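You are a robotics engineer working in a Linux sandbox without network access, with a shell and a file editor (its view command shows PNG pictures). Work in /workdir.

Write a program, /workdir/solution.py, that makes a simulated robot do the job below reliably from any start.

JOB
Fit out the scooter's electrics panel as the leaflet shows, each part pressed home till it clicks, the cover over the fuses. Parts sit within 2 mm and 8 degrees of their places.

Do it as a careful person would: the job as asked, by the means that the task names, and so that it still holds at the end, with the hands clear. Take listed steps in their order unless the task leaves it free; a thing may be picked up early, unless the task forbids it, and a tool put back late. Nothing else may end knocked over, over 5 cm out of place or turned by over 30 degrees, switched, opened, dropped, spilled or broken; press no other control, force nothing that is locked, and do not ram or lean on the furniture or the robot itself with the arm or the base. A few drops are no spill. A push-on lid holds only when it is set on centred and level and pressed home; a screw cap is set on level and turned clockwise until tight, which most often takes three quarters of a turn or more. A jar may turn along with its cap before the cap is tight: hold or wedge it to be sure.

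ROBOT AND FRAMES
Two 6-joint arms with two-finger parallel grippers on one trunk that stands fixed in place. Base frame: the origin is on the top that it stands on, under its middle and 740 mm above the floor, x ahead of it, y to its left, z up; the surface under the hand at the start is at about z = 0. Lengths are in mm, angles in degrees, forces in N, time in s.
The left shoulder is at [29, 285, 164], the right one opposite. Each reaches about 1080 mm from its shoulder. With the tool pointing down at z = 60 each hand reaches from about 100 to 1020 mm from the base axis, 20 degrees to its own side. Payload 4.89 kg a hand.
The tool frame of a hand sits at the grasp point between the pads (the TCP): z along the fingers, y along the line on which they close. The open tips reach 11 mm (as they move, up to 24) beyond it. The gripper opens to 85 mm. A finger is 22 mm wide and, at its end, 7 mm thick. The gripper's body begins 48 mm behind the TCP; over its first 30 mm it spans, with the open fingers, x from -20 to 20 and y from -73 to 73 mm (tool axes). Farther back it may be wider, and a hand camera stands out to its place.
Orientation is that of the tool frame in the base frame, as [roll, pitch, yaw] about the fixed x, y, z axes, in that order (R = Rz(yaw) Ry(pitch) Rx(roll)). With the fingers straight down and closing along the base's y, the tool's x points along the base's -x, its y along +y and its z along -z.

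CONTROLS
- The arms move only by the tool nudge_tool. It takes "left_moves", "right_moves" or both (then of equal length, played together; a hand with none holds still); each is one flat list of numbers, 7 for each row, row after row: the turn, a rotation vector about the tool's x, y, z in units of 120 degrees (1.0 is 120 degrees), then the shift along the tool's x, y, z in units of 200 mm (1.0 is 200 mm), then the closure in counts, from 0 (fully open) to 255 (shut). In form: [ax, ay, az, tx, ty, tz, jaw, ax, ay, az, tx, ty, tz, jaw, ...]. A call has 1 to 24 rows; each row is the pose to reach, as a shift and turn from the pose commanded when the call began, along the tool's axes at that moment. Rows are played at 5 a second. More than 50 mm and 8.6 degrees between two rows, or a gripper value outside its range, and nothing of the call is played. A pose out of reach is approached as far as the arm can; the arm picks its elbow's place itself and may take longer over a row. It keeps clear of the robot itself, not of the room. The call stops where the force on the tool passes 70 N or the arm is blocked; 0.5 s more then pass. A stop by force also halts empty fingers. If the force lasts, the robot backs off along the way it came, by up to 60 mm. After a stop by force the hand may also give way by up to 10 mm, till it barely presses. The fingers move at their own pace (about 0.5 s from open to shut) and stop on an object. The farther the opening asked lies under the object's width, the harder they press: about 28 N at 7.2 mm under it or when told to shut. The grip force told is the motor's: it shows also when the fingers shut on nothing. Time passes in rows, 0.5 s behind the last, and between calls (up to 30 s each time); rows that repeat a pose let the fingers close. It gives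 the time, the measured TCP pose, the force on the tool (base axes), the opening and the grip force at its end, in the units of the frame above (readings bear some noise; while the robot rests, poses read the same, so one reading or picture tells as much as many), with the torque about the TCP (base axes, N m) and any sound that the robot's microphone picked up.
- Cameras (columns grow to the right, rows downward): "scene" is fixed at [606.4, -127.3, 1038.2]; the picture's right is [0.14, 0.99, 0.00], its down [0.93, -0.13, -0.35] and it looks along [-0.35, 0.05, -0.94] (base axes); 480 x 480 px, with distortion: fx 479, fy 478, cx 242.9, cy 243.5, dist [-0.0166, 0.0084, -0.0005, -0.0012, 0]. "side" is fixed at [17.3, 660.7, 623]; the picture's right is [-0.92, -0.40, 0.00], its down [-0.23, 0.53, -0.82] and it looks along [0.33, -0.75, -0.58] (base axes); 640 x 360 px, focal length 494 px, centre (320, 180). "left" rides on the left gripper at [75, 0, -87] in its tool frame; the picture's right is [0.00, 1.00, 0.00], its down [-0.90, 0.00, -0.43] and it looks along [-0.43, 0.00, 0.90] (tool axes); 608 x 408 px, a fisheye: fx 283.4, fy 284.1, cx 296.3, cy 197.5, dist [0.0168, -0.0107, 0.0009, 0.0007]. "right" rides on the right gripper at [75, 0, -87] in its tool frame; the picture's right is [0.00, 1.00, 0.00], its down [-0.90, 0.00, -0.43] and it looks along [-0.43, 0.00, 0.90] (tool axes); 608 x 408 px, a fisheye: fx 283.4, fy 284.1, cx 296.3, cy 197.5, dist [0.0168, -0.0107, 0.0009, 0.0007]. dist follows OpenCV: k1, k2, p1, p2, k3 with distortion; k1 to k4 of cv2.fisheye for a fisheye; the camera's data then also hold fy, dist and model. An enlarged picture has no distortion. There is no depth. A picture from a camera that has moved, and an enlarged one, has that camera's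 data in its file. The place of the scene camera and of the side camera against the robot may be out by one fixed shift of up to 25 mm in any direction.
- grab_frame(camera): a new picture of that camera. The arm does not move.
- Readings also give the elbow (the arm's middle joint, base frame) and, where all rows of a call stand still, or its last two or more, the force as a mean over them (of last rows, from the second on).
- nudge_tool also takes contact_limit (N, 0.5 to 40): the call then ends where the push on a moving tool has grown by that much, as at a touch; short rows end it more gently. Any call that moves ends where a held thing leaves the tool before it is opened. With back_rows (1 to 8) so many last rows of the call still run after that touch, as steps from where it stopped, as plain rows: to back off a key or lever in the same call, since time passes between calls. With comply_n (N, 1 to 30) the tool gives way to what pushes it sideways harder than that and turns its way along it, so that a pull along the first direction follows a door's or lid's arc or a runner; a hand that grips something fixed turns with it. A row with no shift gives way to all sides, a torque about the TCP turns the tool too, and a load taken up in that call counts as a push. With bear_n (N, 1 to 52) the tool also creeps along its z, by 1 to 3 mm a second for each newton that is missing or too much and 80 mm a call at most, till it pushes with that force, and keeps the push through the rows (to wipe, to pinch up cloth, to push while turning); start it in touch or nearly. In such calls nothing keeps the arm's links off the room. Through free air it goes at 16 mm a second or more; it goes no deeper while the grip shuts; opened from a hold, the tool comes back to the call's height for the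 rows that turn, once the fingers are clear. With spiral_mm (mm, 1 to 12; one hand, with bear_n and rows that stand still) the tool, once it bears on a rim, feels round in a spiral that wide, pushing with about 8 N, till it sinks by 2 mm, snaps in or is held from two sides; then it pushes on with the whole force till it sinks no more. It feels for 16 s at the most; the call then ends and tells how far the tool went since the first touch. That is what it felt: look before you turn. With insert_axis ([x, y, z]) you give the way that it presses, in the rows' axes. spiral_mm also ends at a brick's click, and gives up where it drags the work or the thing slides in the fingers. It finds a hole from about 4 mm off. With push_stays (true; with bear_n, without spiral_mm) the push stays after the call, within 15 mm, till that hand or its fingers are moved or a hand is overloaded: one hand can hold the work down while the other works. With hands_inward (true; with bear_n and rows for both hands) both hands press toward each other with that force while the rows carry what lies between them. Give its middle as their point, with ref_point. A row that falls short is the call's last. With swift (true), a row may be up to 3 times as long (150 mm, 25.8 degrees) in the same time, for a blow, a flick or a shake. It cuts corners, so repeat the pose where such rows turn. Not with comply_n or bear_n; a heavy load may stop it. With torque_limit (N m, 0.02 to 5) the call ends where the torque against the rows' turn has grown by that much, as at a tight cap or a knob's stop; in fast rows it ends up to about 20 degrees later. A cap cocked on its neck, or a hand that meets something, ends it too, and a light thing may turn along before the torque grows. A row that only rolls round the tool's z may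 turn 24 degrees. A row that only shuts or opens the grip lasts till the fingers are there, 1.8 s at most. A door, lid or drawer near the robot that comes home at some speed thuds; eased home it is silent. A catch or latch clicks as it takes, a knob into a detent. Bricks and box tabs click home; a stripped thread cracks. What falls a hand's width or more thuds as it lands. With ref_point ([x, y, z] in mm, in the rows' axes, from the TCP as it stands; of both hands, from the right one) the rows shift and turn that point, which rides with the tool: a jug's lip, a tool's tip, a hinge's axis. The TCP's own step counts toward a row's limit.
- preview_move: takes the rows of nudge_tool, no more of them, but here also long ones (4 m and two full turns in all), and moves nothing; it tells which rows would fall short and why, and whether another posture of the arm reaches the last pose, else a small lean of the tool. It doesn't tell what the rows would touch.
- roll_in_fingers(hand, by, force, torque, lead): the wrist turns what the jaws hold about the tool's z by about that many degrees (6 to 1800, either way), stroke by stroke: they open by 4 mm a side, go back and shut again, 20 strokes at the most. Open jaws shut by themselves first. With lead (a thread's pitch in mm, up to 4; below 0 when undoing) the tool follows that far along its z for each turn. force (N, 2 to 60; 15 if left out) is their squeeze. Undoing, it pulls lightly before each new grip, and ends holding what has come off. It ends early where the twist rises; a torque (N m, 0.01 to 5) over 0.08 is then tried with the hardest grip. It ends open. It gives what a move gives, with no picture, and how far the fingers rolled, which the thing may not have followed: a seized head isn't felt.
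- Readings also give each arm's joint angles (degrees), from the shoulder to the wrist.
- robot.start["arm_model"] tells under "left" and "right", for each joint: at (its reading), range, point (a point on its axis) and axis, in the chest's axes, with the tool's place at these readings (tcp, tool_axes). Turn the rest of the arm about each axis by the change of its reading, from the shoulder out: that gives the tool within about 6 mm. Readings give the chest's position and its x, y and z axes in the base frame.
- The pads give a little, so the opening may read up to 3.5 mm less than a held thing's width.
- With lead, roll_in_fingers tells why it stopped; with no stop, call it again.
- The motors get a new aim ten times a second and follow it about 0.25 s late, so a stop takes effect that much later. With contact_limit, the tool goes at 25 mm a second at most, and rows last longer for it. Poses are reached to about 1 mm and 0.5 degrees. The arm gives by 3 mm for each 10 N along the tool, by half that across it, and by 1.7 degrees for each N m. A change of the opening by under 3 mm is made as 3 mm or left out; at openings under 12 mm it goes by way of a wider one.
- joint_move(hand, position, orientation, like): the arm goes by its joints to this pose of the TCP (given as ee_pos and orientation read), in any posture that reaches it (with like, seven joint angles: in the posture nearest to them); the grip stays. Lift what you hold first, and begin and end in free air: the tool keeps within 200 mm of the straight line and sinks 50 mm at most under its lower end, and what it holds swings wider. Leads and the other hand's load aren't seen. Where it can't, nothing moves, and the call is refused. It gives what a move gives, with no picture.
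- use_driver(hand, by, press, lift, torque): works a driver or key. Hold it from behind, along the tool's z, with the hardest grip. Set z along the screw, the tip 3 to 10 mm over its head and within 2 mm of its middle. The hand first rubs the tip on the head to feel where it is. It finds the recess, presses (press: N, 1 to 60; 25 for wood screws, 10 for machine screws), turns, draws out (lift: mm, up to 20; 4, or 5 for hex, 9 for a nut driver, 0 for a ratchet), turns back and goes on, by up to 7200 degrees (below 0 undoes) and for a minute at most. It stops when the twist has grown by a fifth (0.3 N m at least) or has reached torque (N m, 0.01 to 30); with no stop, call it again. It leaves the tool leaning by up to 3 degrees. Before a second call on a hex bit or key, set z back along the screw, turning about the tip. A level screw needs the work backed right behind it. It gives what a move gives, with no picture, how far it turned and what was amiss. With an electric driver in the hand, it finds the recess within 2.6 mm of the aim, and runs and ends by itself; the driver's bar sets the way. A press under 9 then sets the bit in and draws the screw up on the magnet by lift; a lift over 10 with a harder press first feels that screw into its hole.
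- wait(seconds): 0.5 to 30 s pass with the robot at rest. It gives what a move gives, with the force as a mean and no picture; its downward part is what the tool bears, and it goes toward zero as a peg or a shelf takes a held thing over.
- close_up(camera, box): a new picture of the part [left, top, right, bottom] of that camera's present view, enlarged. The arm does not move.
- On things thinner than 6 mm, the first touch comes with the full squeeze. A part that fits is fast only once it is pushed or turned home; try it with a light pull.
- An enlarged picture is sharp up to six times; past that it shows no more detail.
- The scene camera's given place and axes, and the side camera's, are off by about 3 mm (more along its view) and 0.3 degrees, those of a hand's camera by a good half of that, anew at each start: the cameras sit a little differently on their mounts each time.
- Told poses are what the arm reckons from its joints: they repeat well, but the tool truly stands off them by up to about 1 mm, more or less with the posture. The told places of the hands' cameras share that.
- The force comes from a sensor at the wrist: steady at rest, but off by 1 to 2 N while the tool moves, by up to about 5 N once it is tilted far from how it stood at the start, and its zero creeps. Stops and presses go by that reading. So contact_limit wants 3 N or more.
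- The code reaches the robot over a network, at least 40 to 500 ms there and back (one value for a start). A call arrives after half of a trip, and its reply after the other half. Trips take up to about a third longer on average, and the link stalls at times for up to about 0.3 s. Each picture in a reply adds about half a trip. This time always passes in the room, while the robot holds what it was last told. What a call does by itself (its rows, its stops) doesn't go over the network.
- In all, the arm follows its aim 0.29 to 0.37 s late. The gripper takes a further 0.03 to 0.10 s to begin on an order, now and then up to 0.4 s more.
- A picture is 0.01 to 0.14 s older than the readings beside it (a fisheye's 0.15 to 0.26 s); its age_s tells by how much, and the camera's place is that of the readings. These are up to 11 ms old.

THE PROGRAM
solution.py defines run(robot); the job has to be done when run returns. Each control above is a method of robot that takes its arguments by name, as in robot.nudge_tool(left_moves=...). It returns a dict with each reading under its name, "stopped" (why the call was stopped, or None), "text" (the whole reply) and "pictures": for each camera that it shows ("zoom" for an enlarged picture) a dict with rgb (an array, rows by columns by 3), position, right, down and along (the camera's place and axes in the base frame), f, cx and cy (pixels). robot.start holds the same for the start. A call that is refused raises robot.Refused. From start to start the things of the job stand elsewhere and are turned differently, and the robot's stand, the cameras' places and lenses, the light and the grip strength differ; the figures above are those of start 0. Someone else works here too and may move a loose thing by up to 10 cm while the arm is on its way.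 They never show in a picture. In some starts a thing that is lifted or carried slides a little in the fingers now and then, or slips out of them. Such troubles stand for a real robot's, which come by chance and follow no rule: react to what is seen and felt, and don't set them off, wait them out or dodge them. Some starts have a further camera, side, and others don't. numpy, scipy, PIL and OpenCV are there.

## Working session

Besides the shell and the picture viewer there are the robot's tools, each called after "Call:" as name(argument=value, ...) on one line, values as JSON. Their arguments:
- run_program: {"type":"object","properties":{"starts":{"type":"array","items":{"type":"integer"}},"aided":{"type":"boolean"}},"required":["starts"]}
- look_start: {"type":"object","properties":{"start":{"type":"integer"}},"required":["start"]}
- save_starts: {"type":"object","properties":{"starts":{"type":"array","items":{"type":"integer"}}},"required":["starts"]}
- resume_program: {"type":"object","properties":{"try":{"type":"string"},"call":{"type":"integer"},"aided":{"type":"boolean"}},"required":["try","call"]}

Start 0 reads:
t: 0.0
left_ee_pos: [533.5, 174.1, 264.0]
left_orientation: [180.0, 0.0, 180.0]
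left_wrist_force: [0.0, 0.0, 0.0]
left_torque: [0.0, 0.0, 0.0]
left_opening: 85.3
left_grip_force: 0.1
left_joint angles: [12.9, 4.4, 0.0, 97.5, 102.0, 90.0, 12.9]
left_elbow: [91.0, 405.9, 587.9]
right_ee_pos: [577.7, -441.9, 266.8]
right_orientation: [179.9, -0.1, -180.0]
right_wrist_force: [0.0, 0.0, 0.0]
right_torque: [0.0, 0.0, 0.0]
right_opening: 85.3
right_grip_force: 0.0
right_joint angles: [-17.4, 2.3, 0.0, 99.4, 101.6, 89.9, -17.4]
right_elbow: [78.1, -417.9, 589.1]
chest position: [-0.1, 0.0, 164.0]
chest axes: [[1.0, 0.0, 0.0], [0.0, 1.0, 0.0], [0.0, 0.0, 1.0]]
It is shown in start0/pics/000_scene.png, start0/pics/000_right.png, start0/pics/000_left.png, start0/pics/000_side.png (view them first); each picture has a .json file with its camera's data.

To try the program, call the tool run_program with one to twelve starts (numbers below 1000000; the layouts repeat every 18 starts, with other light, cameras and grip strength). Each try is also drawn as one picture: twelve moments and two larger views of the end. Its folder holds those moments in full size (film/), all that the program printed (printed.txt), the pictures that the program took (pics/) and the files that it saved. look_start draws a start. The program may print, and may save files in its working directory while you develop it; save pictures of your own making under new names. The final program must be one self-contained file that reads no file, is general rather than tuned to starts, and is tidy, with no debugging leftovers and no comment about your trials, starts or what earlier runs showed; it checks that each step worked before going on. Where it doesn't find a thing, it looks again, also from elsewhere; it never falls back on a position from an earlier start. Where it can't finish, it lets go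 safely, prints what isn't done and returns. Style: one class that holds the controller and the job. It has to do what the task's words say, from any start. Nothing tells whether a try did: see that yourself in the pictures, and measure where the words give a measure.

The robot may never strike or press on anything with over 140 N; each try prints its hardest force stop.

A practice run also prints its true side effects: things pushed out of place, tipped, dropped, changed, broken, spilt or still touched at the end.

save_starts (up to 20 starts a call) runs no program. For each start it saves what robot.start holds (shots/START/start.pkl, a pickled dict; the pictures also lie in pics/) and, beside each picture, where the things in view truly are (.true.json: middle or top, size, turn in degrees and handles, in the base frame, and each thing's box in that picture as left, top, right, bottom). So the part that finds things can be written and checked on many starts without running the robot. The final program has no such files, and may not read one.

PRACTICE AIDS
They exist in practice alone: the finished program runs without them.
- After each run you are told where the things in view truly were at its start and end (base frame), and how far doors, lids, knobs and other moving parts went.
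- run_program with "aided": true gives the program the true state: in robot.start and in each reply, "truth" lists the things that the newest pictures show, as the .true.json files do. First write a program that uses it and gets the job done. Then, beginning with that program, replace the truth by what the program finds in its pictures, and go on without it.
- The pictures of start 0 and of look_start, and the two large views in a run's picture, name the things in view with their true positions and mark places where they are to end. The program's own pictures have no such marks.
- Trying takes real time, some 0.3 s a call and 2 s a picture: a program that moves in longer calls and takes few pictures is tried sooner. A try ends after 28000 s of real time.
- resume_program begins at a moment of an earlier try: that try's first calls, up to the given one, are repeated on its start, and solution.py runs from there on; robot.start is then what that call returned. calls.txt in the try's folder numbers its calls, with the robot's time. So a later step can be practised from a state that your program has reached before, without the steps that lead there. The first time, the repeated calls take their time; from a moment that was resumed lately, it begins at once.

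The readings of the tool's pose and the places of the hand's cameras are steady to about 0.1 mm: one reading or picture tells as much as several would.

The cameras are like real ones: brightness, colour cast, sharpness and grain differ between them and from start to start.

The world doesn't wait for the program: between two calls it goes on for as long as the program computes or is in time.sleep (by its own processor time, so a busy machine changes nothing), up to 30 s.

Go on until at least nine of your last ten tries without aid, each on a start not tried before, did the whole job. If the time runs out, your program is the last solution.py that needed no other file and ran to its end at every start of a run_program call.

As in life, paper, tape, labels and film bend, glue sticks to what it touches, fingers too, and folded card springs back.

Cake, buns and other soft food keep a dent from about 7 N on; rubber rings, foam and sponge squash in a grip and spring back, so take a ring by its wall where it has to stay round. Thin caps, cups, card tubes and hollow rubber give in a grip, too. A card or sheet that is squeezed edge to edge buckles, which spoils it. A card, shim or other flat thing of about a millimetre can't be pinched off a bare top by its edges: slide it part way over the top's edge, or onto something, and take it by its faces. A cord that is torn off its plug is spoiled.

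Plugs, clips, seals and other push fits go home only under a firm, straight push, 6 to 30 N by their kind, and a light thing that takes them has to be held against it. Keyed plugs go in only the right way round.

```bash
cd /workdir; ls -laR . | head -50; nproc; free -g; python3 -V
```

```text
.:
total 16
drwxr-xr-x  4 agent agent 4096 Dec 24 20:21 .
drwxr-xr-x 22 root  root  4096 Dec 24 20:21 ..
drwxr-xr-x  2 agent agent 4096 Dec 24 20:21 pics
drwxr-xr-x  3 agent agent 4096 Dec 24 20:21 start0

./pics:
total 8
drwxr-xr-x 2 agent agent 4096 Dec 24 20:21 .
drwxr-xr-x 4 agent agent 4096 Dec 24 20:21 ..

./start0:
total 12
drwxr-xr-x 3 agent agent 4096 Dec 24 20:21 .
drwxr-xr-x 4 agent agent 4096 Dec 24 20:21 ..
drwxr-xr-x 2 agent agent 4096 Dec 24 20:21 pics

./start0/pics:
total 1344
drwxr-xr-x 2 agent agent   4096 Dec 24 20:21 .
drwxr-xr-x 3 agent agent   4096 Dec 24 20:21 ..
-rw-r--r-- 1 agent agent    268 Jan  1  1970 000_left.json
-rw-r--r-- 1 agent agent 309893 Jan  1  1970 000_left.png
-rw-r--r-- 1 agent agent    266 Jan  1  1970 000_right.json
-rw-r--r-- 1 agent agent 302923 Jan  1  1970 000_right.png
-rw-r--r-- 1 agent agent    276 Jan  1  1970 000_scene.json
-rw-r--r-- 1 agent agent 369085 Jan  1  1970 000_scene.png
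-rw-r--r-- 1 agent agent    194 Jan  1  1970 000_side.json
-rw-r--r-- 1 agent agent 363411 Jan  1  1970 000_side.png
2
               total        used        free      shared  buff/cache   available
Mem:               3           0           3           0           0           3
Swap:              0           0           0
Python 3.13.15
```

View /workdir/start0/pics/000_scene.png

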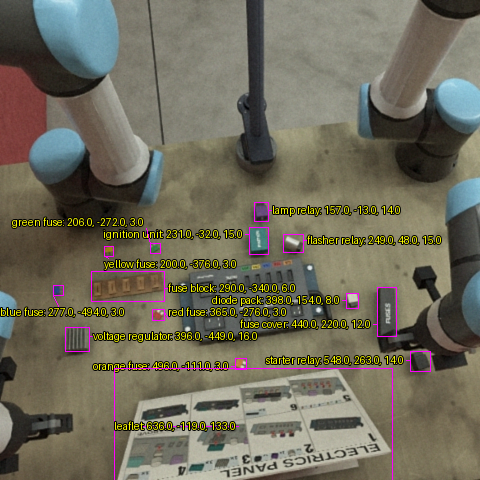

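View /workdir/start0/pics/000_right.png

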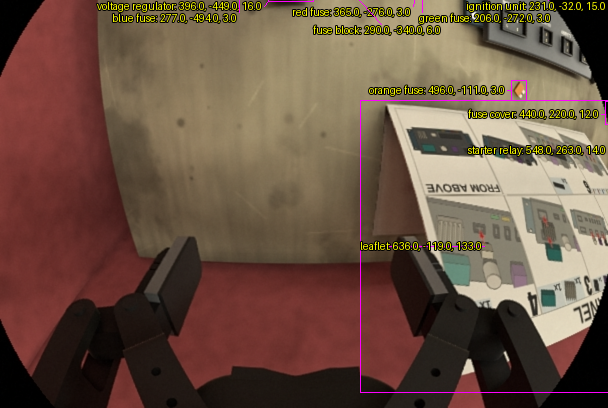

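View /workdir/start0/pics/000_left.png

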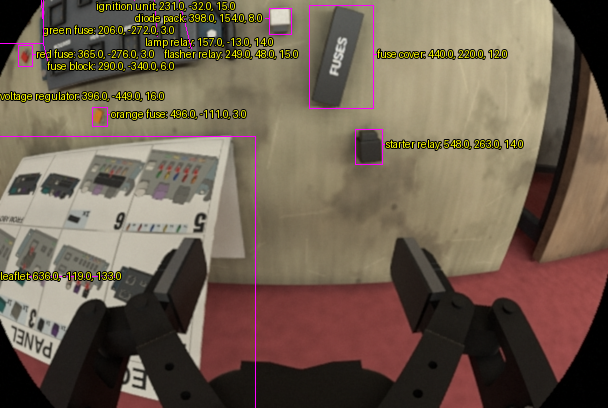

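View /workdir/start0/pics/000_side.png

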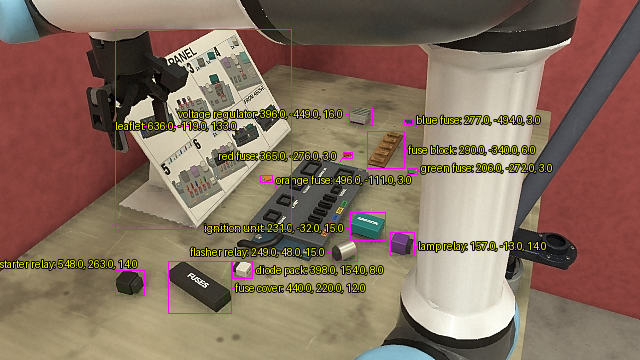

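Call:
save_starts(starts=[0,1,2,3,4,5,6,7,8,9,10,11,12,13,14,15,16,17])

```text
shots/0: start.pkl, pics/000_scene.true.json, pics/000_right.true.json, pics/000_left.true.json, pics/000_side.true.json
shots/1: start.pkl, pics/000_scene.true.json, pics/000_right.true.json, pics/000_left.true.json, pics/000_side.true.json
shots/2: start.pkl, pics/000_scene.true.json, pics/000_right.true.json, pics/000_left.true.json, pics/000_side.true.json
shots/3: start.pkl, pics/000_scene.true.json, pics/000_right.true.json, pics/000_left.true.json, pics/000_side.true.json
shots/4: start.pkl, pics/000_scene.true.json, pics/000_right.true.json, pics/000_left.true.json, pics/000_side.true.json
shots/5: start.pkl, pics/000_scene.true.json, pics/000_right.true.json, pics/000_left.true.json, pics/000_side.true.json
shots/6: start.pkl, pics/000_scene.true.json, pics/000_right.true.json, pics/000_left.true.json, pics/000_side.true.json
shots/7: start.pkl, pics/000_scene.true.json, pics/000_right.true.json, pics/000_left.true.json, pics/000_side.true.json
shots/8: start.pkl, pics/000_scene.true.json, pics/000_right.true.json, pics/000_left.true.json, pics/000_side.true.json
shots/9: start.pkl, pics/000_scene.true.json, pics/000_right.true.json, pics/000_left.true.json, pics/000_side.true.json
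shots/10: start.pkl, pics/000_scene.true.json, pics/000_right.true.json, pics/000_left.true.json, pics/000_side.true.json
shots/11: start.pkl, pics/000_scene.true.json, pics/000_right.true.json, pics/000_left.true.json, pics/000_side.true.json
shots/12: start.pkl, pics/000_scene.true.json, pics/000_right.true.json, pics/000_left.true.json, pics/000_side.true.json
shots/13: start.pkl, pics/000_scene.true.json, pics/000_right.true.json, pics/000_left.true.json, pics/000_side.true.json
shots/14: start.pkl, pics/000_scene.true.json, pics/000_right.true.json, pics/000_left.true.json, pics/000_side.true.json
shots/15: start.pkl, pics/000_scene.true.json, pics/000_right.true.json, pics/000_left.true.json, pics/000_side.true.json
shots/16: start.pkl, pics/000_scene.true.json, pics/000_right.true.json, pics/000_left.true.json, pics/000_side.true.json
shots/17: start.pkl, pics/000_scene.true.json, pics/000_right.true.json, pics/000_left.true.json, pics/000_side.true.json
```

```bash
cd /workdir; for f in start0/pics/*.json; do echo $f; cat $f; echo; done; pip list 2>/dev/null
```

```text
start0/pics/000_left.json
{"position": [458.0, 174.4, 352.4], "right": [-0.0002, 1.0, -0.0002], "down": [0.9024, 0.0003, 0.431], "along": [0.431, -0.0001, -0.9024], "f": 283.4, "cx": 296.3, "cy": 197.5, "fy": 284.1, "dist": [0.0168, -0.0107, 0.0009, 0.0007], "model": "fisheye", "age_s": 0.206}
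start0/pics/000_right.json
{"position": [502.6, -442.3, 354.3], "right": [0.0002, 1.0, 0.001], "down": [0.903, -0.0006, 0.4297], "along": [0.4297, 0.0008, -0.903], "f": 283.4, "cx": 296.3, "cy": 197.5, "fy": 284.1, "dist": [0.0168, -0.0107, 0.0009, 0.0007], "model": "fisheye", "age_s": 0.201}
start0/pics/000_scene.json
{"position": [606.4, -127.3, 1038.2], "right": [0.1442, 0.9896, 0.0], "down": [0.9253, -0.1348, -0.3545], "along": [-0.3508, 0.0511, -0.9351], "f": 479.0, "cx": 242.9, "cy": 243.5, "fy": 478.0, "dist": [-0.0166, 0.0084, -0.0005, -0.0012, 0], "model": "radial", "age_s": 0.076}
start0/pics/000_side.json
{"position": [17.3, 660.7, 623.0], "right": [-0.915, -0.4034, 0.0], "down": [-0.2325, 0.5273, -0.8173], "along": [0.3297, -0.7478, -0.5763], "f": 494.5, "cx": 320.0, "cy": 180.0, "age_s": 0.045}
```

```bash
cd /workdir; mkdir -p v; cat > mont.py <<'E'
import sys,cv2,numpy as np
def mont(files,out,cols,scale=1.0,crop=None,labels=None):
    ims=[]
    for i,f in enumerate(files):
        im=cv2.imread(f) if isinstance(f,str) else f
        if im is None: continue
        if crop: im=im[crop[1]:crop[3],crop[0]:crop[2]]
        im=cv2.resize(im,None,fx=scale,fy=scale,interpolation=cv2.INTER_CUBIC if scale>1 else cv2.INTER_AREA)
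        if labels: cv2.putText(im,str(labels[i]),(3,14),0,0.5,(0,255,255),1)
        ims.append(im)
    h=max(i.shape[0] for i in ims);w=max(i.shape[1] for i in ims)
    rows=(len(ims)+cols-1)//cols
    M=np.zeros((rows*h,cols*w,3),np.uint8)
    for k,im in enumerate(ims):
        M[k//cols*h:k//cols*h+im.shape[0],k%cols*w:k%cols*w+im.shape[1]]=im
    cv2.imwrite(out,M)
if __name__=='__main__':
    mont(sys.argv[4:],sys.argv[1],int(sys.argv[2]),float(sys.argv[3]),labels=[f.split('/')[-1][:-4] for f in sys.argv[4:]])
E
python3 -c "
from mont import *
mont([f'shots/{i}/pics/000_scene.png' for i in range(9)],'v/a.png',3,1.0,labels=range(9))
mont([f'shots/{i}/pics/000_scene.png' for i in range(9,18)],'v/b.png',3,1.0,labels=range(9,18))
import json,pickle
for i in range(18):
    d=pickle.load(open(f'shots/{i}/start.pkl','rb'))
    T={}
    for c in d['pictures']:
        for t in json.load(open(f'shots/{i}/pics/000_{c}.true.json'))['things']: T[t['name']]=t
    print(i,d['left_ee_pos'],d['right_ee_pos'],d['chest position'],d['pictures']['scene']['position'],d['pictures']['scene']['f'],list(d['pictures']))
    print('   ','; '.join(f\"{t['name']} {[int(x) for x in t['centre']]} {int(t['yaw'])} t{t['tilt']}\" for t in T.values()))
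"
```

```text
0 [533.5, 174.1, 264.0] [577.7, -441.9, 266.8] [-0.1, 0.0, 164.0] [ 606.4 -127.3 1038.2] 479.0 ['scene', 'right', 'left', 'side']
    starter relay [548, 263, 14] -173 t90; lamp relay [157, -13, 14] 180 t90; flasher relay [249, 48, 15] 55 t90; ignition unit [231, -32, 15] 177 t0; voltage regulator [396, -449, 16] -93 t0; diode pack [398, 154, 8] -88 t90; orange fuse [496, -111, 3] 55 t90; red fuse [365, -276, 3] 134 t90; blue fuse [277, -494, 3] 93 t90; yellow fuse [200, -376, 3] 4 t90; green fuse [206, -272, 3] -154 t90; fuse cover [440, 220, 12] 167 t0; leaflet [636, -119, 133] -89 t0; fuse block [290, -340, 6] -90 t0
1 [475.3, -1.0, 298.9] [471.7, -553.2, 322.7] [-0.1, 0.0, 164.3] [ 74.6  27.2 989.7] 466.7 ['scene', 'right', 'left', 'side']
    starter relay [392, 184, 14] -174 t90; lamp relay [518, -30, 14] 115 t90; flasher relay [305, 218, 15] 18 t90; ignition unit [571, -422, 15] -109 t0; voltage regulator [486, -131, 16] 58 t0; diode pack [332, 138, 8] 61 t90; orange fuse [388, -275, 3] -146 t90; red fuse [474, -257, 3] -55 t90; blue fuse [194, -301, 3] -13 t90; yellow fuse [458, -302, 3] 54 t90; green fuse [409, -487, 3] 161 t90; fuse cover [500, 203, 12] -120 t0; leaflet [668, 7, 133] -92 t0; fuse block [290, -340, 6] -90 t0
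2 [618.7, 396.4, 251.8] [528.0, -189.3, 286.0] [0.1, 0.1, 164.0] [ 150.6    5.5 1035.8] 499.6 ['scene', 'right', 'left', 'side']
    starter relay [504, 233, 14] -5 t90; lamp relay [438, 449, 14] 92 t90; flasher relay [222, 332, 15] -135 t90; ignition unit [500, 79, 15] 159 t0; voltage regulator [416, -105, 16] -87 t0; diode pack [443, 345, 8] 102 t90; orange fuse [474, -230, 3] -42 t90; red fuse [418, -215, 3] 92 t90; blue fuse [134, -99, 3] 116 t90; yellow fuse [204, -13, 3] -4 t90; green fuse [518, 14, 3] -112 t90; fuse cover [543, 377, 12] 178 t0; leaflet [663, 110, 133] -94 t0; fuse block [290, -140, 6] -90 t0
3 [530.3, 289.6, 262.5] [543.0, -141.3, 300.1] [0.1, -0.1, 164.0] [  73.7  -91.7 1015. ] 554.7 ['scene', 'right', 'left', 'side']
    starter relay [287, 334, 14] -5 t90; lamp relay [117, 182, 14] -54 t90; flasher relay [193, 305, 15] 11 t90; ignition unit [387, -95, 15] -56 t0; voltage regulator [439, -203, 16] 139 t0; diode pack [134, 318, 8] -156 t90; orange fuse [154, 9, 3] -79 t90; red fuse [184, 121, 3] 128 t90; blue fuse [92, -13, 3] 39 t90; yellow fuse [344, -230, 3] -68 t90; green fuse [445, 40, 3] 145 t90; fuse cover [497, 360, 12] -159 t0; leaflet [619, 66, 133] -89 t0; fuse block [240, -140, 6] -90 t0
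4 [516.0, 220.7, 293.0] [542.1, -143.9, 301.1] [0.0, 0.0, 164.0] [  47.7  -50.3 1116.9] 483.3 ['scene', 'right', 'left', 'side']
    starter relay [392, 267, 14] -158 t90; lamp relay [140, 290, 14] 161 t90; flasher relay [469, 215, 15] -80 t90; ignition unit [338, -253, 15] -95 t0; voltage regulator [177, -84, 16] 115 t0; diode pack [168, 63, 8] -122 t90; orange fuse [107, 124, 3] 43 t90; red fuse [492, -247, 3] 22 t90; blue fuse [499, -329, 3] 120 t90; yellow fuse [465, -13, 3] -28 t90; green fuse [96, -241, 3] 151 t90; fuse cover [452, 369, 12] 125 t0; leaflet [615, 139, 133] -91 t0; fuse block [240, -240, 6] -90 t0
5 [558.7, -48.7, 308.0] [394.8, -399.0, 275.4] [-0.2, -0.2, 164.1] [ 95.5 849.6 647.1] 483.5 ['scene', 'right', 'left', 'side']
    starter relay [161, 1, 14] -16 t90; lamp relay [114, 215, 14] -135 t90; flasher relay [437, 479, 15] 142 t90; ignition unit [339, -141, 15] 138 t0; voltage regulator [353, -271, 16] -161 t0; diode pack [333, 300, 8] -102 t90; orange fuse [415, -289, 3] -127 t90; red fuse [80, -66, 3] 125 t90; blue fuse [435, -236, 3] 96 t90; yellow fuse [177, -255, 3] -6 t90; green fuse [153, 81, 3] 139 t90; fuse cover [452, 107, 12] -62 t0; leaflet [615, -28, 133] -92 t0; fuse block [240, -190, 6] -90 t0
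6 [474.1, -26.9, 263.9] [453.7, -426.1, 340.1] [-0.0, 0.1, 164.0] [  27.3 -315.6 1021.5] 496.4 ['scene', 'right', 'left', 'side']
    starter relay [190, 127, 14] 11 t90; lamp relay [129, 304, 14] 116 t90; flasher relay [325, 281, 15] 3 t90; ignition unit [357, -274, 15] 67 t0; voltage regulator [440, -41, 16] 161 t0; diode pack [466, 64, 8] -92 t90; orange fuse [330, -353, 3] 10 t90; red fuse [173, 5, 3] 128 t90; blue fuse [423, -139, 3] 19 t90; yellow fuse [366, -189, 3] 12 t90; green fuse [266, -370, 3] -36 t90; fuse cover [459, 320, 12] -83 t0; leaflet [613, 23, 133] -93 t0; fuse block [240, -240, 6] -90 t0
7 [537.2, 162.4, 310.5] [624.8, -332.4, 269.0] [-0.1, 0.2, 164.0] [203.5 717.7 729.6] 613.8 ['scene', 'right', 'left', 'side']
    starter relay [462, 247, 14] 18 t90; lamp relay [453, 411, 14] -120 t90; flasher relay [158, 42, 15] 62 t90; ignition unit [376, -209, 15] -6 t0; voltage regulator [493, -240, 16] 12 t0; diode pack [225, 295, 8] -65 t90; orange fuse [287, -205, 3] 5 t90; red fuse [284, -259, 3] 93 t90; blue fuse [208, -148, 5] 74 t102; yellow fuse [441, -156, 3] 101 t90; green fuse [343, -379, 3] -105 t90; fuse cover [310, 231, 12] -169 t0; leaflet [638, 53, 133] -94 t0
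8 [474.2, -23.8, 243.5] [474.6, -534.2, 263.9] [-0.0, 0.0, 163.9] [  -3.2  -77.2 1091.7] 516.2 ['scene', 'right', 'left', 'side']
    starter relay [106, -3, 14] -74 t90; lamp relay [199, 14, 14] 144 t90; flasher relay [640, 171, 15] 79 t90; ignition unit [345, -278, 15] -144 t0; voltage regulator [434, -227, 16] -97 t0; diode pack [480, 219, 8] -95 t90; orange fuse [428, -296, 3] -134 t90; red fuse [360, -357, 3] -169 t90; blue fuse [170, -70, 3] 69 t90; yellow fuse [443, -76, 3] -16 t90; green fuse [141, -274, 3] -23 t90; fuse cover [111, 137, 12] 129 t0; leaflet [602, -109, 133] -96 t0; fuse block [240, -290, 6] -90 t0
9 [636.9, 86.2, 250.1] [504.4, -458.6, 328.5] [-0.1, 0.1, 164.0] [ 477.4 -229.3 1066.8] 548.7 ['scene', 'right', 'left', 'side']
    starter relay [211, 59, 14] -96 t90; lamp relay [259, 301, 14] 8 t90; flasher relay [153, 354, 15] -89 t90; ignition unit [309, -174, 15] 173 t0; voltage regulator [186, 144, 16] 91 t0; diode pack [134, 80, 8] 165 t90; orange fuse [421, -308, 3] -26 t90; red fuse [84, -196, 3] -166 t90; blue fuse [252, -350, 3] -109 t90; yellow fuse [176, -140, 3] -84 t90; green fuse [291, -316, 3] 86 t90; fuse cover [386, 358, 12] -18 t0; leaflet [549, 65, 133] -85 t0
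10 [551.5, 104.8, 295.8] [547.6, -356.0, 243.5] [0.1, 0.1, 164.0] [ -12.3  -25.3 1067.7] 477.4 ['scene', 'right', 'left', 'side']
    starter relay [496, 156, 14] -28 t90; lamp relay [467, 273, 14] -51 t90; flasher relay [183, -78, 15] 116 t90; ignition unit [491, -95, 15] 119 t0; voltage regulator [490, -203, 16] -20 t0; diode pack [127, 245, 8] 155 t90; orange fuse [137, -220, 3] -8 t90; red fuse [237, -105, 3] -117 t90; blue fuse [378, -227, 3] 19 t90; yellow fuse [219, -258, 3] -128 t90; green fuse [232, 23, 3] -33 t90; fuse cover [340, 317, 12] -112 t0; leaflet [662, 38, 133] -89 t0; fuse block [290, -240, 6] -90 t0
11 [531.2, 180.7, 308.3] [583.6, -244.2, 267.4] [0.0, -0.1, 164.1] [ 216.4 -301.7 1039.9] 448.6 ['scene', 'right', 'left', 'side']
    starter relay [309, 316, 14] 128 t90; lamp relay [293, 423, 14] 3 t90; flasher relay [160, 206, 15] -112 t90; ignition unit [99, 37, 15] 51 t0; voltage regulator [276, -399, 16] 13 t0; diode pack [409, 114, 8] -157 t90; orange fuse [268, -342, 3] 36 t90; red fuse [164, 111, 3] 176 t90; blue fuse [449, -187, 3] 127 t90; yellow fuse [310, -132, 3] 34 t90; green fuse [176, -118, 3] -8 t90; fuse cover [446, 358, 12] 81 t0; leaflet [604, 205, 133] -90 t0; fuse block [240, -190, 6] -90 t0
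12 [526.7, 274.8, 248.6] [615.9, -186.1, 318.2] [0.1, 0.0, 163.9] [ -40.9  -68.5 1060.3] 523.4 ['scene', 'right', 'left', 'side']
    starter relay [185, 222, 14] 95 t90; lamp relay [269, 214, 14] 162 t90; flasher relay [233, -55, 15] -84 t90; ignition unit [487, -97, 15] 7 t0; voltage regulator [454, -176, 16] -60 t0; diode pack [318, 316, 8] -34 t90; orange fuse [341, -192, 3] -24 t90; red fuse [215, 104, 3] -14 t90; blue fuse [492, 72, 3] 21 t90; yellow fuse [203, 41, 3] -21 t90; green fuse [191, -326, 3] -159 t90; fuse cover [589, 387, 12] 89 t0; leaflet [641, 67, 133] -91 t0
13 [526.7, 192.4, 302.4] [590.5, -314.2, 336.4] [-0.0, 0.1, 163.9] [414.2 869.1 420.7] 629.6 ['scene', 'right', 'left', 'side']
    starter relay [356, 271, 14] -139 t90; lamp relay [218, 94, 14] 89 t90; flasher relay [420, 68, 15] 127 t90; ignition unit [497, -244, 15] 165 t0; voltage regulator [346, -150, 16] 49 t2; diode pack [275, 337, 8] 77 t90; orange fuse [136, -23, 3] 1 t90; red fuse [194, -55, 3] -177 t90; blue fuse [164, -141, 3] -83 t90; yellow fuse [180, -235, 3] 132 t90; green fuse [431, -345, 3] -100 t90; fuse cover [60, 119, 12] -14 t0; leaflet [588, 55, 133] -91 t0
14 [557.0, 63.5, 292.6] [533.2, -416.2, 273.7] [-0.2, -0.2, 163.9] [ 144.5 -369.2 1023.6] 534.1 ['scene', 'right', 'left', 'side']
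    starter relay [221, 32, 14] 132 t90; lamp relay [458, 78, 14] 145 t90; flasher relay [252, 95, 15] -107 t90; ignition unit [183, -359, 15] 125 t0; voltage regulator [383, -335, 16] -89 t0; diode pack [166, 317, 8] 124 t90; orange fuse [481, -194, 3] 9 t90; red fuse [448, -334, 3] -130 t90; blue fuse [498, -33, 3] -171 t90; yellow fuse [493, -145, 3] 41 t90; green fuse [380, -233, 3] 92 t90; fuse cover [350, 309, 12] 99 t0; leaflet [659, 47, 133] -85 t0; fuse block [290, -240, 6] -90 t0
15 [474.2, -25.8, 272.7] [393.8, -444.6, 259.9] [0.1, 0.0, 164.1] [-154.1 -153.1 1037.8] 480.9 ['scene', 'right', 'left', 'side']
    starter relay [114, 268, 14] 32 t90; lamp relay [215, 280, 14] 177 t90; flasher relay [262, 45, 15] -30 t90; ignition unit [426, -382, 15] 118 t0; voltage regulator [349, -473, 16] -148 t0; diode pack [511, 54, 8] -10 t90; orange fuse [137, -237, 3] -2 t90; red fuse [492, -179, 3] 147 t90; blue fuse [247, -203, 3] -129 t90; yellow fuse [448, -150, 3] 173 t90; green fuse [479, -230, 3] -146 t90; fuse cover [349, 171, 12] 145 t0; leaflet [654, 38, 133] -88 t0; fuse block [290, -340, 6] -90 t0
16 [597.0, 389.4, 276.9] [613.0, -181.6, 289.9] [0.1, -0.1, 164.1] [658.  963.4 353.1] 628.4 ['scene', 'right', 'left', 'side']
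    starter relay [196, 216, 14] 163 t90; lamp relay [297, 393, 14] -124 t90; flasher relay [399, 453, 15] -174 t90; ignition unit [132, 8, 15] -165 t0; voltage regulator [488, 22, 16] -73 t0; diode pack [254, 206, 8] 2 t90; orange fuse [506, -61, 3] -34 t90; red fuse [369, -137, 3] -161 t90; blue fuse [469, -290, 3] 72 t90; yellow fuse [127, -121, 3] -129 t90; green fuse [357, -210, 3] 15 t90; fuse cover [621, 441, 12] 2 t0; leaflet [647, 134, 133] -88 t0; fuse block [290, -140, 6] -90 t0
17 [560.8, -5.4, 322.3] [456.2, -492.2, 291.6] [-0.1, 0.0, 164.0] [ 474.3 -380.5  983.8] 482.5 ['scene', 'right', 'left', 'side']
    starter relay [237, -34, 14] 174 t90; lamp relay [366, 209, 14] -173 t90; flasher relay [376, 266, 15] 17 t90; ignition unit [402, -317, 15] -159 t0; voltage regulator [105, -286, 16] 166 t0; diode pack [452, 196, 8] -55 t90; orange fuse [358, -408, 3] -116 t90; red fuse [380, -258, 3] 129 t90; blue fuse [423, -402, 3] -147 t90; yellow fuse [198, -187, 3] -172 t90; green fuse [189, -357, 3] -61 t90; fuse cover [119, 197, 12] 88 t0; leaflet [593, -85, 133] -97 t0; fuse block [290, -340, 6] -90 t0
```

View /workdir/v/a.png

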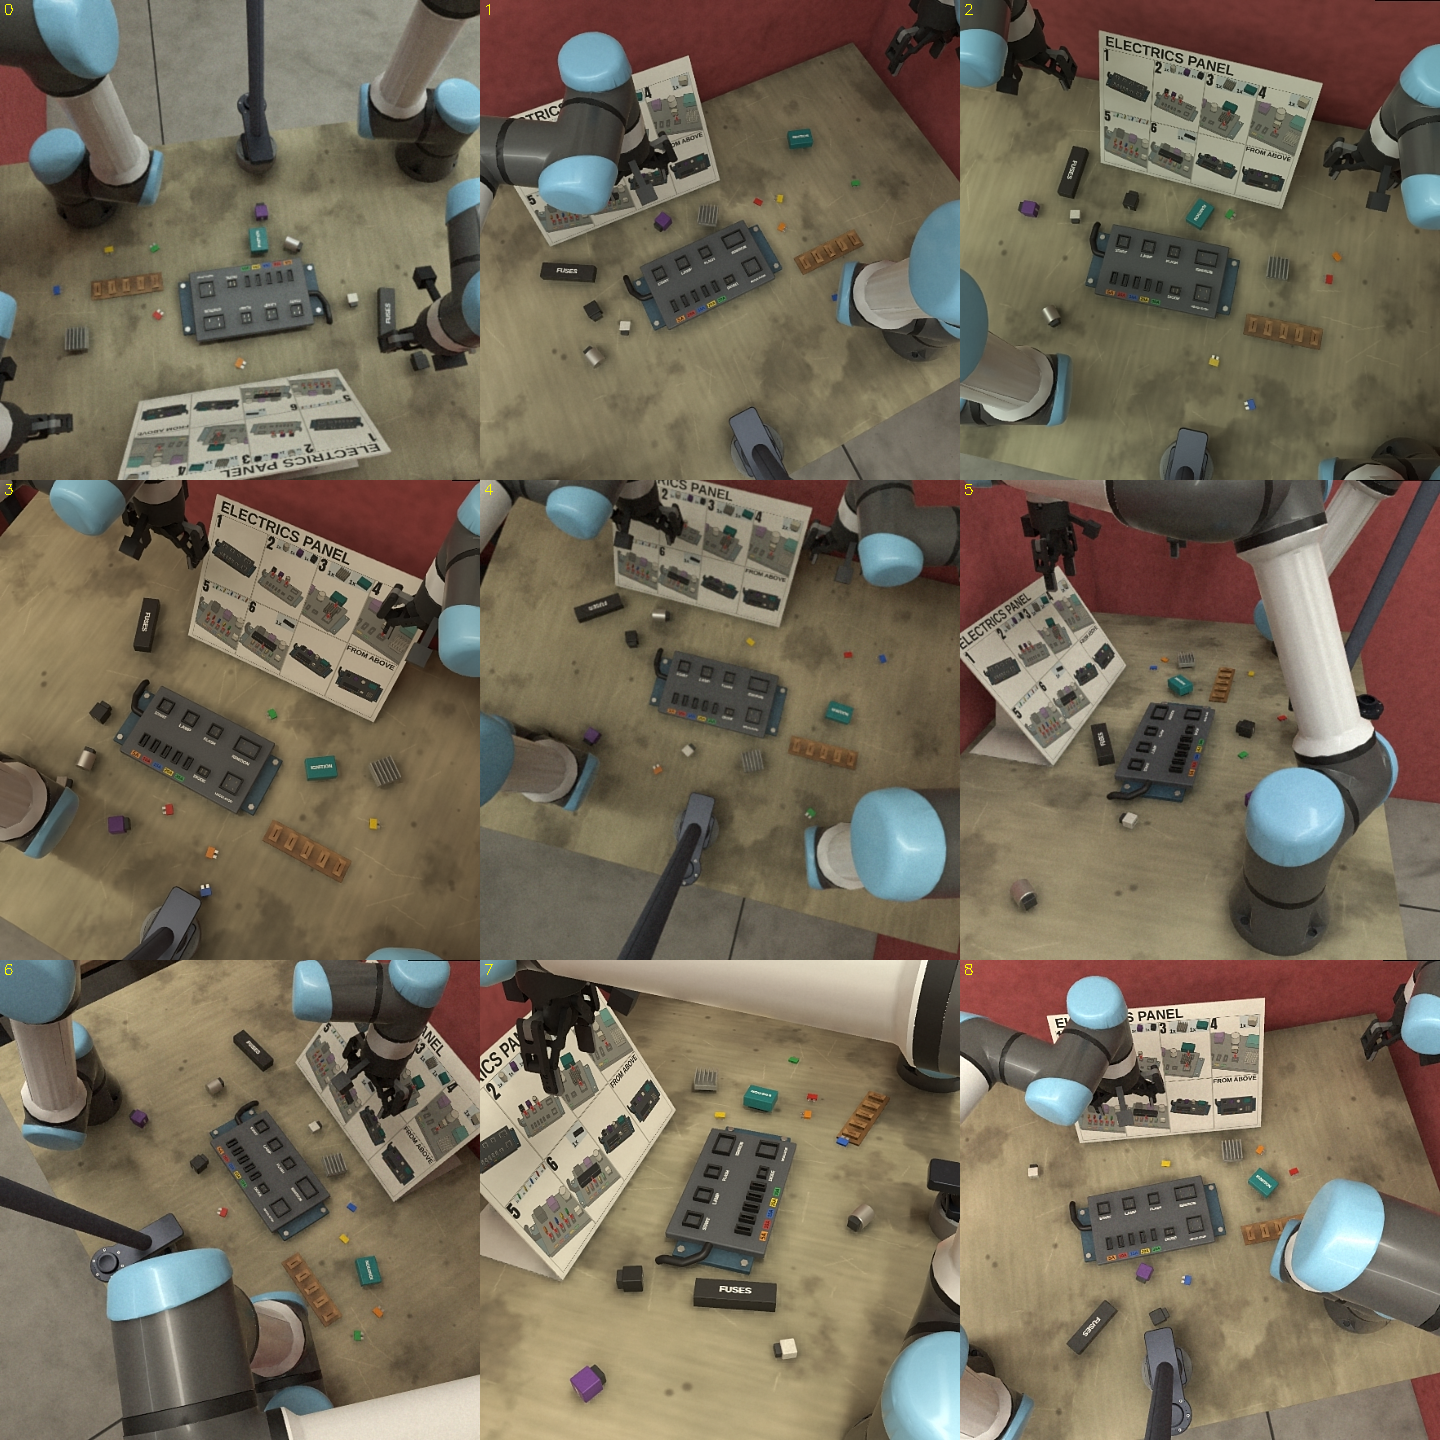

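View /workdir/v/b.png

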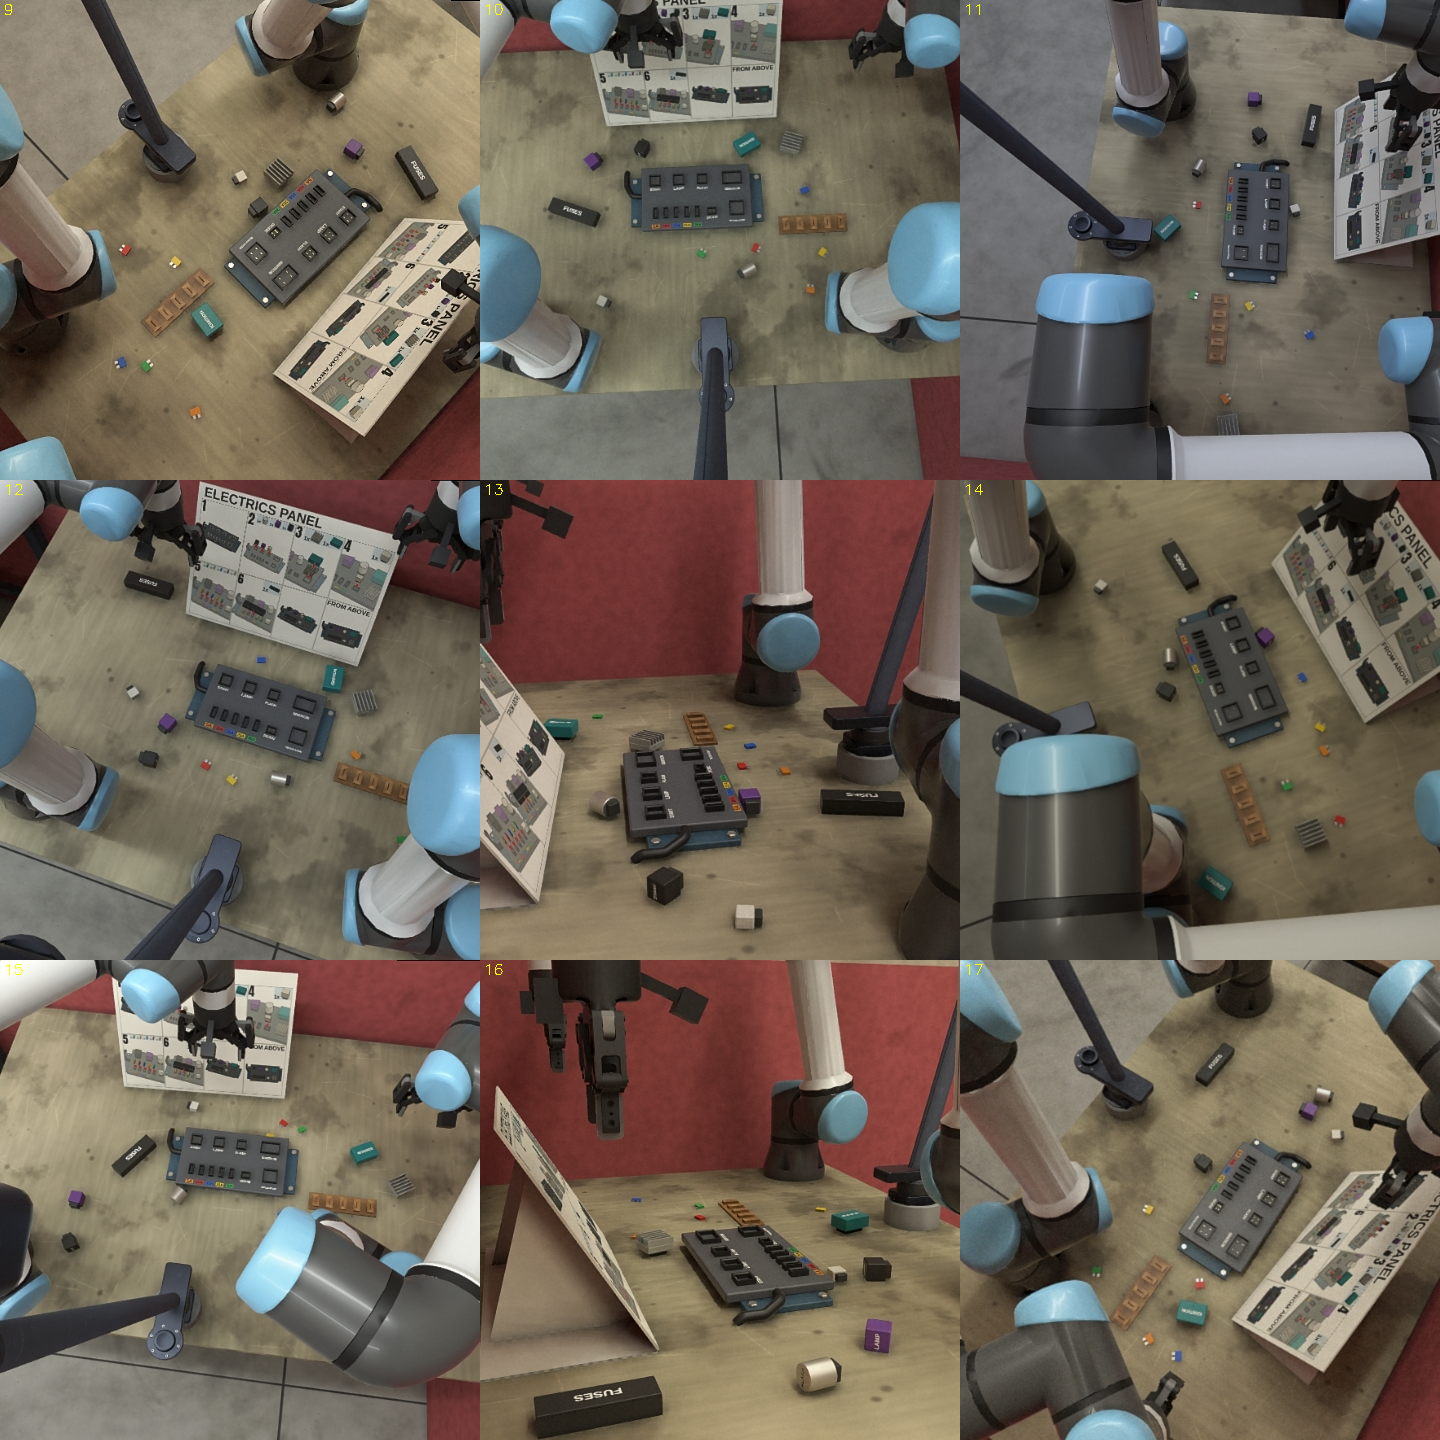

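```bash
cd /workdir; cat > solution.py <<'E'
def run(robot):
    def z(b):
        r=robot.close_up(camera='scene',box=b)
        p=r['pictures']['zoom']
        print(b,{k:(v.shape if k=='rgb' else v) for k,v in p.items()})
        print(r['text'])
    z([130,20,370,220])
    z([135,40,255,120]); z([245,55,365,140]); z([135,100,255,190]); z([235,120,355,210])
    z([125,210,285,330])
    z([130,220,210,300]);z([195,235,275,315])
    z([280,300,370,360])
    z([50,140,190,230])
E
```

```text
(no output)
```

Call:
run_program(starts=[2], aided=true)

```text
start 2: the program ran to its end; ended at 3 s after 10 calls; force stops 0; side effects: none; picture: runs/002_start2/film.png
truly, at the start (base frame, mm): starter relay middle [504.0, 233.0, 14.0], turned -5.0 degrees; lamp relay middle [438.0, 449.0, 14.0], turned 92.0 degrees; flasher relay middle [222.0, 332.0, 15.0], turned -135.0 degrees; ignition unit middle [500.0, 79.0, 15.0], turned 159.0 degrees; voltage regulator middle [416.0, -105.0, 16.0], turned -87.0 degrees; diode pack middle [443.0, 345.0, 8.0], turned 102.0 degrees; orange fuse middle [474.0, -230.0, 3.0], turned -42.0 degrees; red fuse middle [418.0, -215.0, 3.0], turned 92.0 degrees; blue fuse middle [134.0, -99.0, 3.0], turned 116.0 degrees; yellow fuse middle [204.0, -13.0, 3.0], turned -4.0 degrees; green fuse middle [518.0, 14.0, 3.0], turned -112.0 degrees; fuse cover middle [543.0, 377.0, 12.0], turned 178.0 degrees; leaflet middle [663.0, 110.0, 133.0], turned -94.0 degrees; fuse block middle [290.0, -140.0, 6.0], turned -90.0 degrees
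truly, at the end (base frame, mm): starter relay middle [504.0, 233.0, 14.0], turned -5.0 degrees; lamp relay middle [438.0, 449.0, 14.0], turned 92.0 degrees; flasher relay middle [222.0, 332.0, 15.0], turned -135.0 degrees; ignition unit middle [500.0, 79.0, 15.0], turned 159.0 degrees; voltage regulator middle [416.0, -105.0, 16.0], turned -87.0 degrees; diode pack middle [443.0, 345.0, 8.0], turned 102.0 degrees; orange fuse middle [474.0, -230.0, 3.0], turned -42.0 degrees; red fuse middle [418.0, -215.0, 3.0], turned 92.0 degrees; blue fuse middle [134.0, -99.0, 3.0], turned 116.0 degrees; yellow fuse middle [204.0, -13.0, 3.0], turned -4.0 degrees; green fuse middle [518.0, 14.0, 3.0], turned -112.0 degrees; fuse cover middle [543.0, 377.0, 12.0], turned 178.0 degrees; leaflet middle [663.0, 110.0, 133.0], turned -94.0 degrees; fuse block middle [290.0, -140.0, 6.0], turned -90.0 degrees
8, -0.9796,  0.    ]), 'down': array([-0.9435, -0.1934, -0.269 ]), 'along': array([ 0.2635,  0.054 , -0.9632]), 'f': 1990.7, 'cx': -8.6, 'cy': 824.0, 'age_s': 0.119, 'rgb': (480, 480, 3)}
3.98 times; it has an f, cx and cy of its own
[135, 100, 255, 190] {'position': array([ 150.6,    5.5, 1035.8]), 'right': array([ 0.2008, -0.9796,  0.    ]), 'down': array([-0.9435, -0.1934, -0.269 ]), 'along': array([ 0.2635,  0.054 , -0.9632]), 'f': 1996.2, 'cx': 431.3, 'cy': 634.5, 'age_s': 0.085, 'rgb': (480, 480, 3)}
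4.00 times; it has an f, cx and cy of its own
[235, 120, 355, 210] {'position': array([ 150.6,    5.5, 1035.8]), 'right': array([ 0.2008, -0.9796,  0.    ]), 'down': array([-0.9435, -0.1934, -0.269 ]), 'along': array([ 0.2635,  0.054 , -0.9632]), 'f': 1993.4, 'cx': 31.5, 'cy': 554.2, 'age_s': 0.061, 'rgb': (480, 480, 3)}
3.99 times; it has an f, cx and cy of its own
[125, 210, 285, 330] {'position': array([ 150.6,    5.5, 1035.8]), 'right': array([ 0.2008, -0.9796,  0.    ]), 'down': array([-0.9435, -0.1934, -0.269 ]), 'along': array([ 0.2635,  0.054 , -0.9632]), 'f': 1497.9, 'cx': 353.5, 'cy': 160.1, 'age_s': 0.114, 'rgb': (480, 480, 3)}
3.00 times; it has an f, cx and cy of its own
[130, 220, 210, 300] {'position': array([ 150.6,    5.5, 1035.8]), 'right': array([ 0.2008, -0.9796,  0.    ]), 'down': array([-0.9435, -0.1934, -0.269 ]), 'along': array([ 0.2635,  0.054 , -0.9632]), 'f': 2991.2, 'cx': 676.4, 'cy': 140.8, 'age_s': 0.09, 'rgb': (480, 480, 3)}
5.99 times; it has an f, cx and cy of its own
[195, 235, 275, 315] {'position': array([ 150.6,    5.5, 1035.8]), 'right': array([ 0.2008, -0.9796,  0.    ]), 'down': array([-0.9435, -0.1934, -0.269 ]), 'along': array([ 0.2635,  0.054 , -0.9632]), 'f': 2991.2, 'cx': 287.1, 'cy': 50.8, 'age_s': 0.076, 'rgb': (480, 480, 3)}
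5.99 times; it has an f, cx and cy of its own
[280, 300, 370, 360] {'position': array([ 150.6,    5.5, 1035.8]), 'right': array([ 0.2008, -0.9796,  0.    ]), 'down': array([-0.9435, -0.1934, -0.269 ]), 'along': array([ 0.2635,  0.054 , -0.9632]), 'f': 2653.1, 'cx': -197.1, 'cy': -221.5, 'age_s': 0.063, 'rgb': (480, 480, 3)}
5.31 times; it has an f, cx and cy of its own
[50, 140, 190, 230] {'position': array([ 150.6,    5.5, 1035.8]), 'right': array([ 0.2008, -0.9796,  0.    ]), 'down': array([-0.9435, -0.1934, -0.269 ]), 'along': array([ 0.2635,  0.054 , -0.9632]), 'f': 1710.0, 'cx': 660.9, 'cy': 440.7, 'age_s': 0.115, 'rgb': (480, 480, 3)}
3.42 times; it has an f, cx and cy of its own
```

Call:
look_start(start=2)

```text
t: 0.0
left_ee_pos: [618.7, 396.4, 251.8]
left_orientation: [-180.0, 0.0, -180.0]
left_wrist_force: [0.0, 0.0, 0.0]
left_torque: [0.0, 0.0, 0.0]
left_opening: 85.3
left_grip_force: 0.1
left_joint angles: [-11.4, 8.3, 0.0, 95.1, 103.4, 90.0, -11.4]
left_elbow: [122.0, 425.0, 585.0]
right_ee_pos: [528.0, -189.3, 286.0]
right_orientation: [180.0, 0.0, 180.0]
right_wrist_force: [0.0, 0.0, 0.0]
right_torque: [0.0, 0.0, 0.0]
right_opening: 85.3
right_grip_force: 0.1
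right_joint angles: [11.3, 2.3, 0.0, 96.6, 98.9, 90.0, 11.3]
right_elbow: [75.1, -410.1, 589.1]
chest position: [0.1, 0.1, 164.0]
chest axes: [[1.0, 0.0, 0.0], [0.0, 1.0, 0.0], [0.0, 0.0, 1.0]]
pictures: runs/003_start2/pics/000_scene.png, runs/003_start2/pics/000_right.png, runs/003_start2/pics/000_left.png, runs/003_start2/pics/000_side.png
```

```bash
cd /workdir; ls -R runs/002_start2; cat runs/002_start2/calls.txt; P=runs/002_start2/pics; python3 mont.py v/a.png 2 1.6 $P/002*.png $P/003*.png $P/004*.png $P/005*.png;  python3 mont.py v/b.png 2 1.6 $P/006*.png $P/007*.png $P/008*.png $P/009*.png
```

```text
runs/002_start2:
calls.txt
film
film.png
pics
printed.txt
solution.py

runs/002_start2/film:
00_0s.png
01_0s.png
02_0s.png
03_0s.png
04_0s.png
05_0s.png
06_3s.png
07_3s.png
08_3s.png
09_3s.png
10_3s.png
11_3s.png

runs/002_start2/pics:
000_left.json
000_left.png
000_right.json
000_right.png
000_scene.json
000_scene.png
000_side.json
000_side.png
001_zoom.json
001_zoom.png
002_zoom.json
002_zoom.png
003_zoom.json
003_zoom.png
004_zoom.json
004_zoom.png
005_zoom.json
005_zoom.png
006_zoom.json
006_zoom.png
007_zoom.json
007_zoom.png
008_zoom.json
008_zoom.png
009_zoom.json
009_zoom.png
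010_zoom.json
010_zoom.png
1 0.1 s close_up
2 0.5 s close_up
3 0.8 s close_up
4 1.1 s close_up
5 1.4 s close_up
6 1.7 s close_up
7 2.0 s close_up
8 2.4 s close_up
9 2.7 s close_up
10 3.0 s close_up
```

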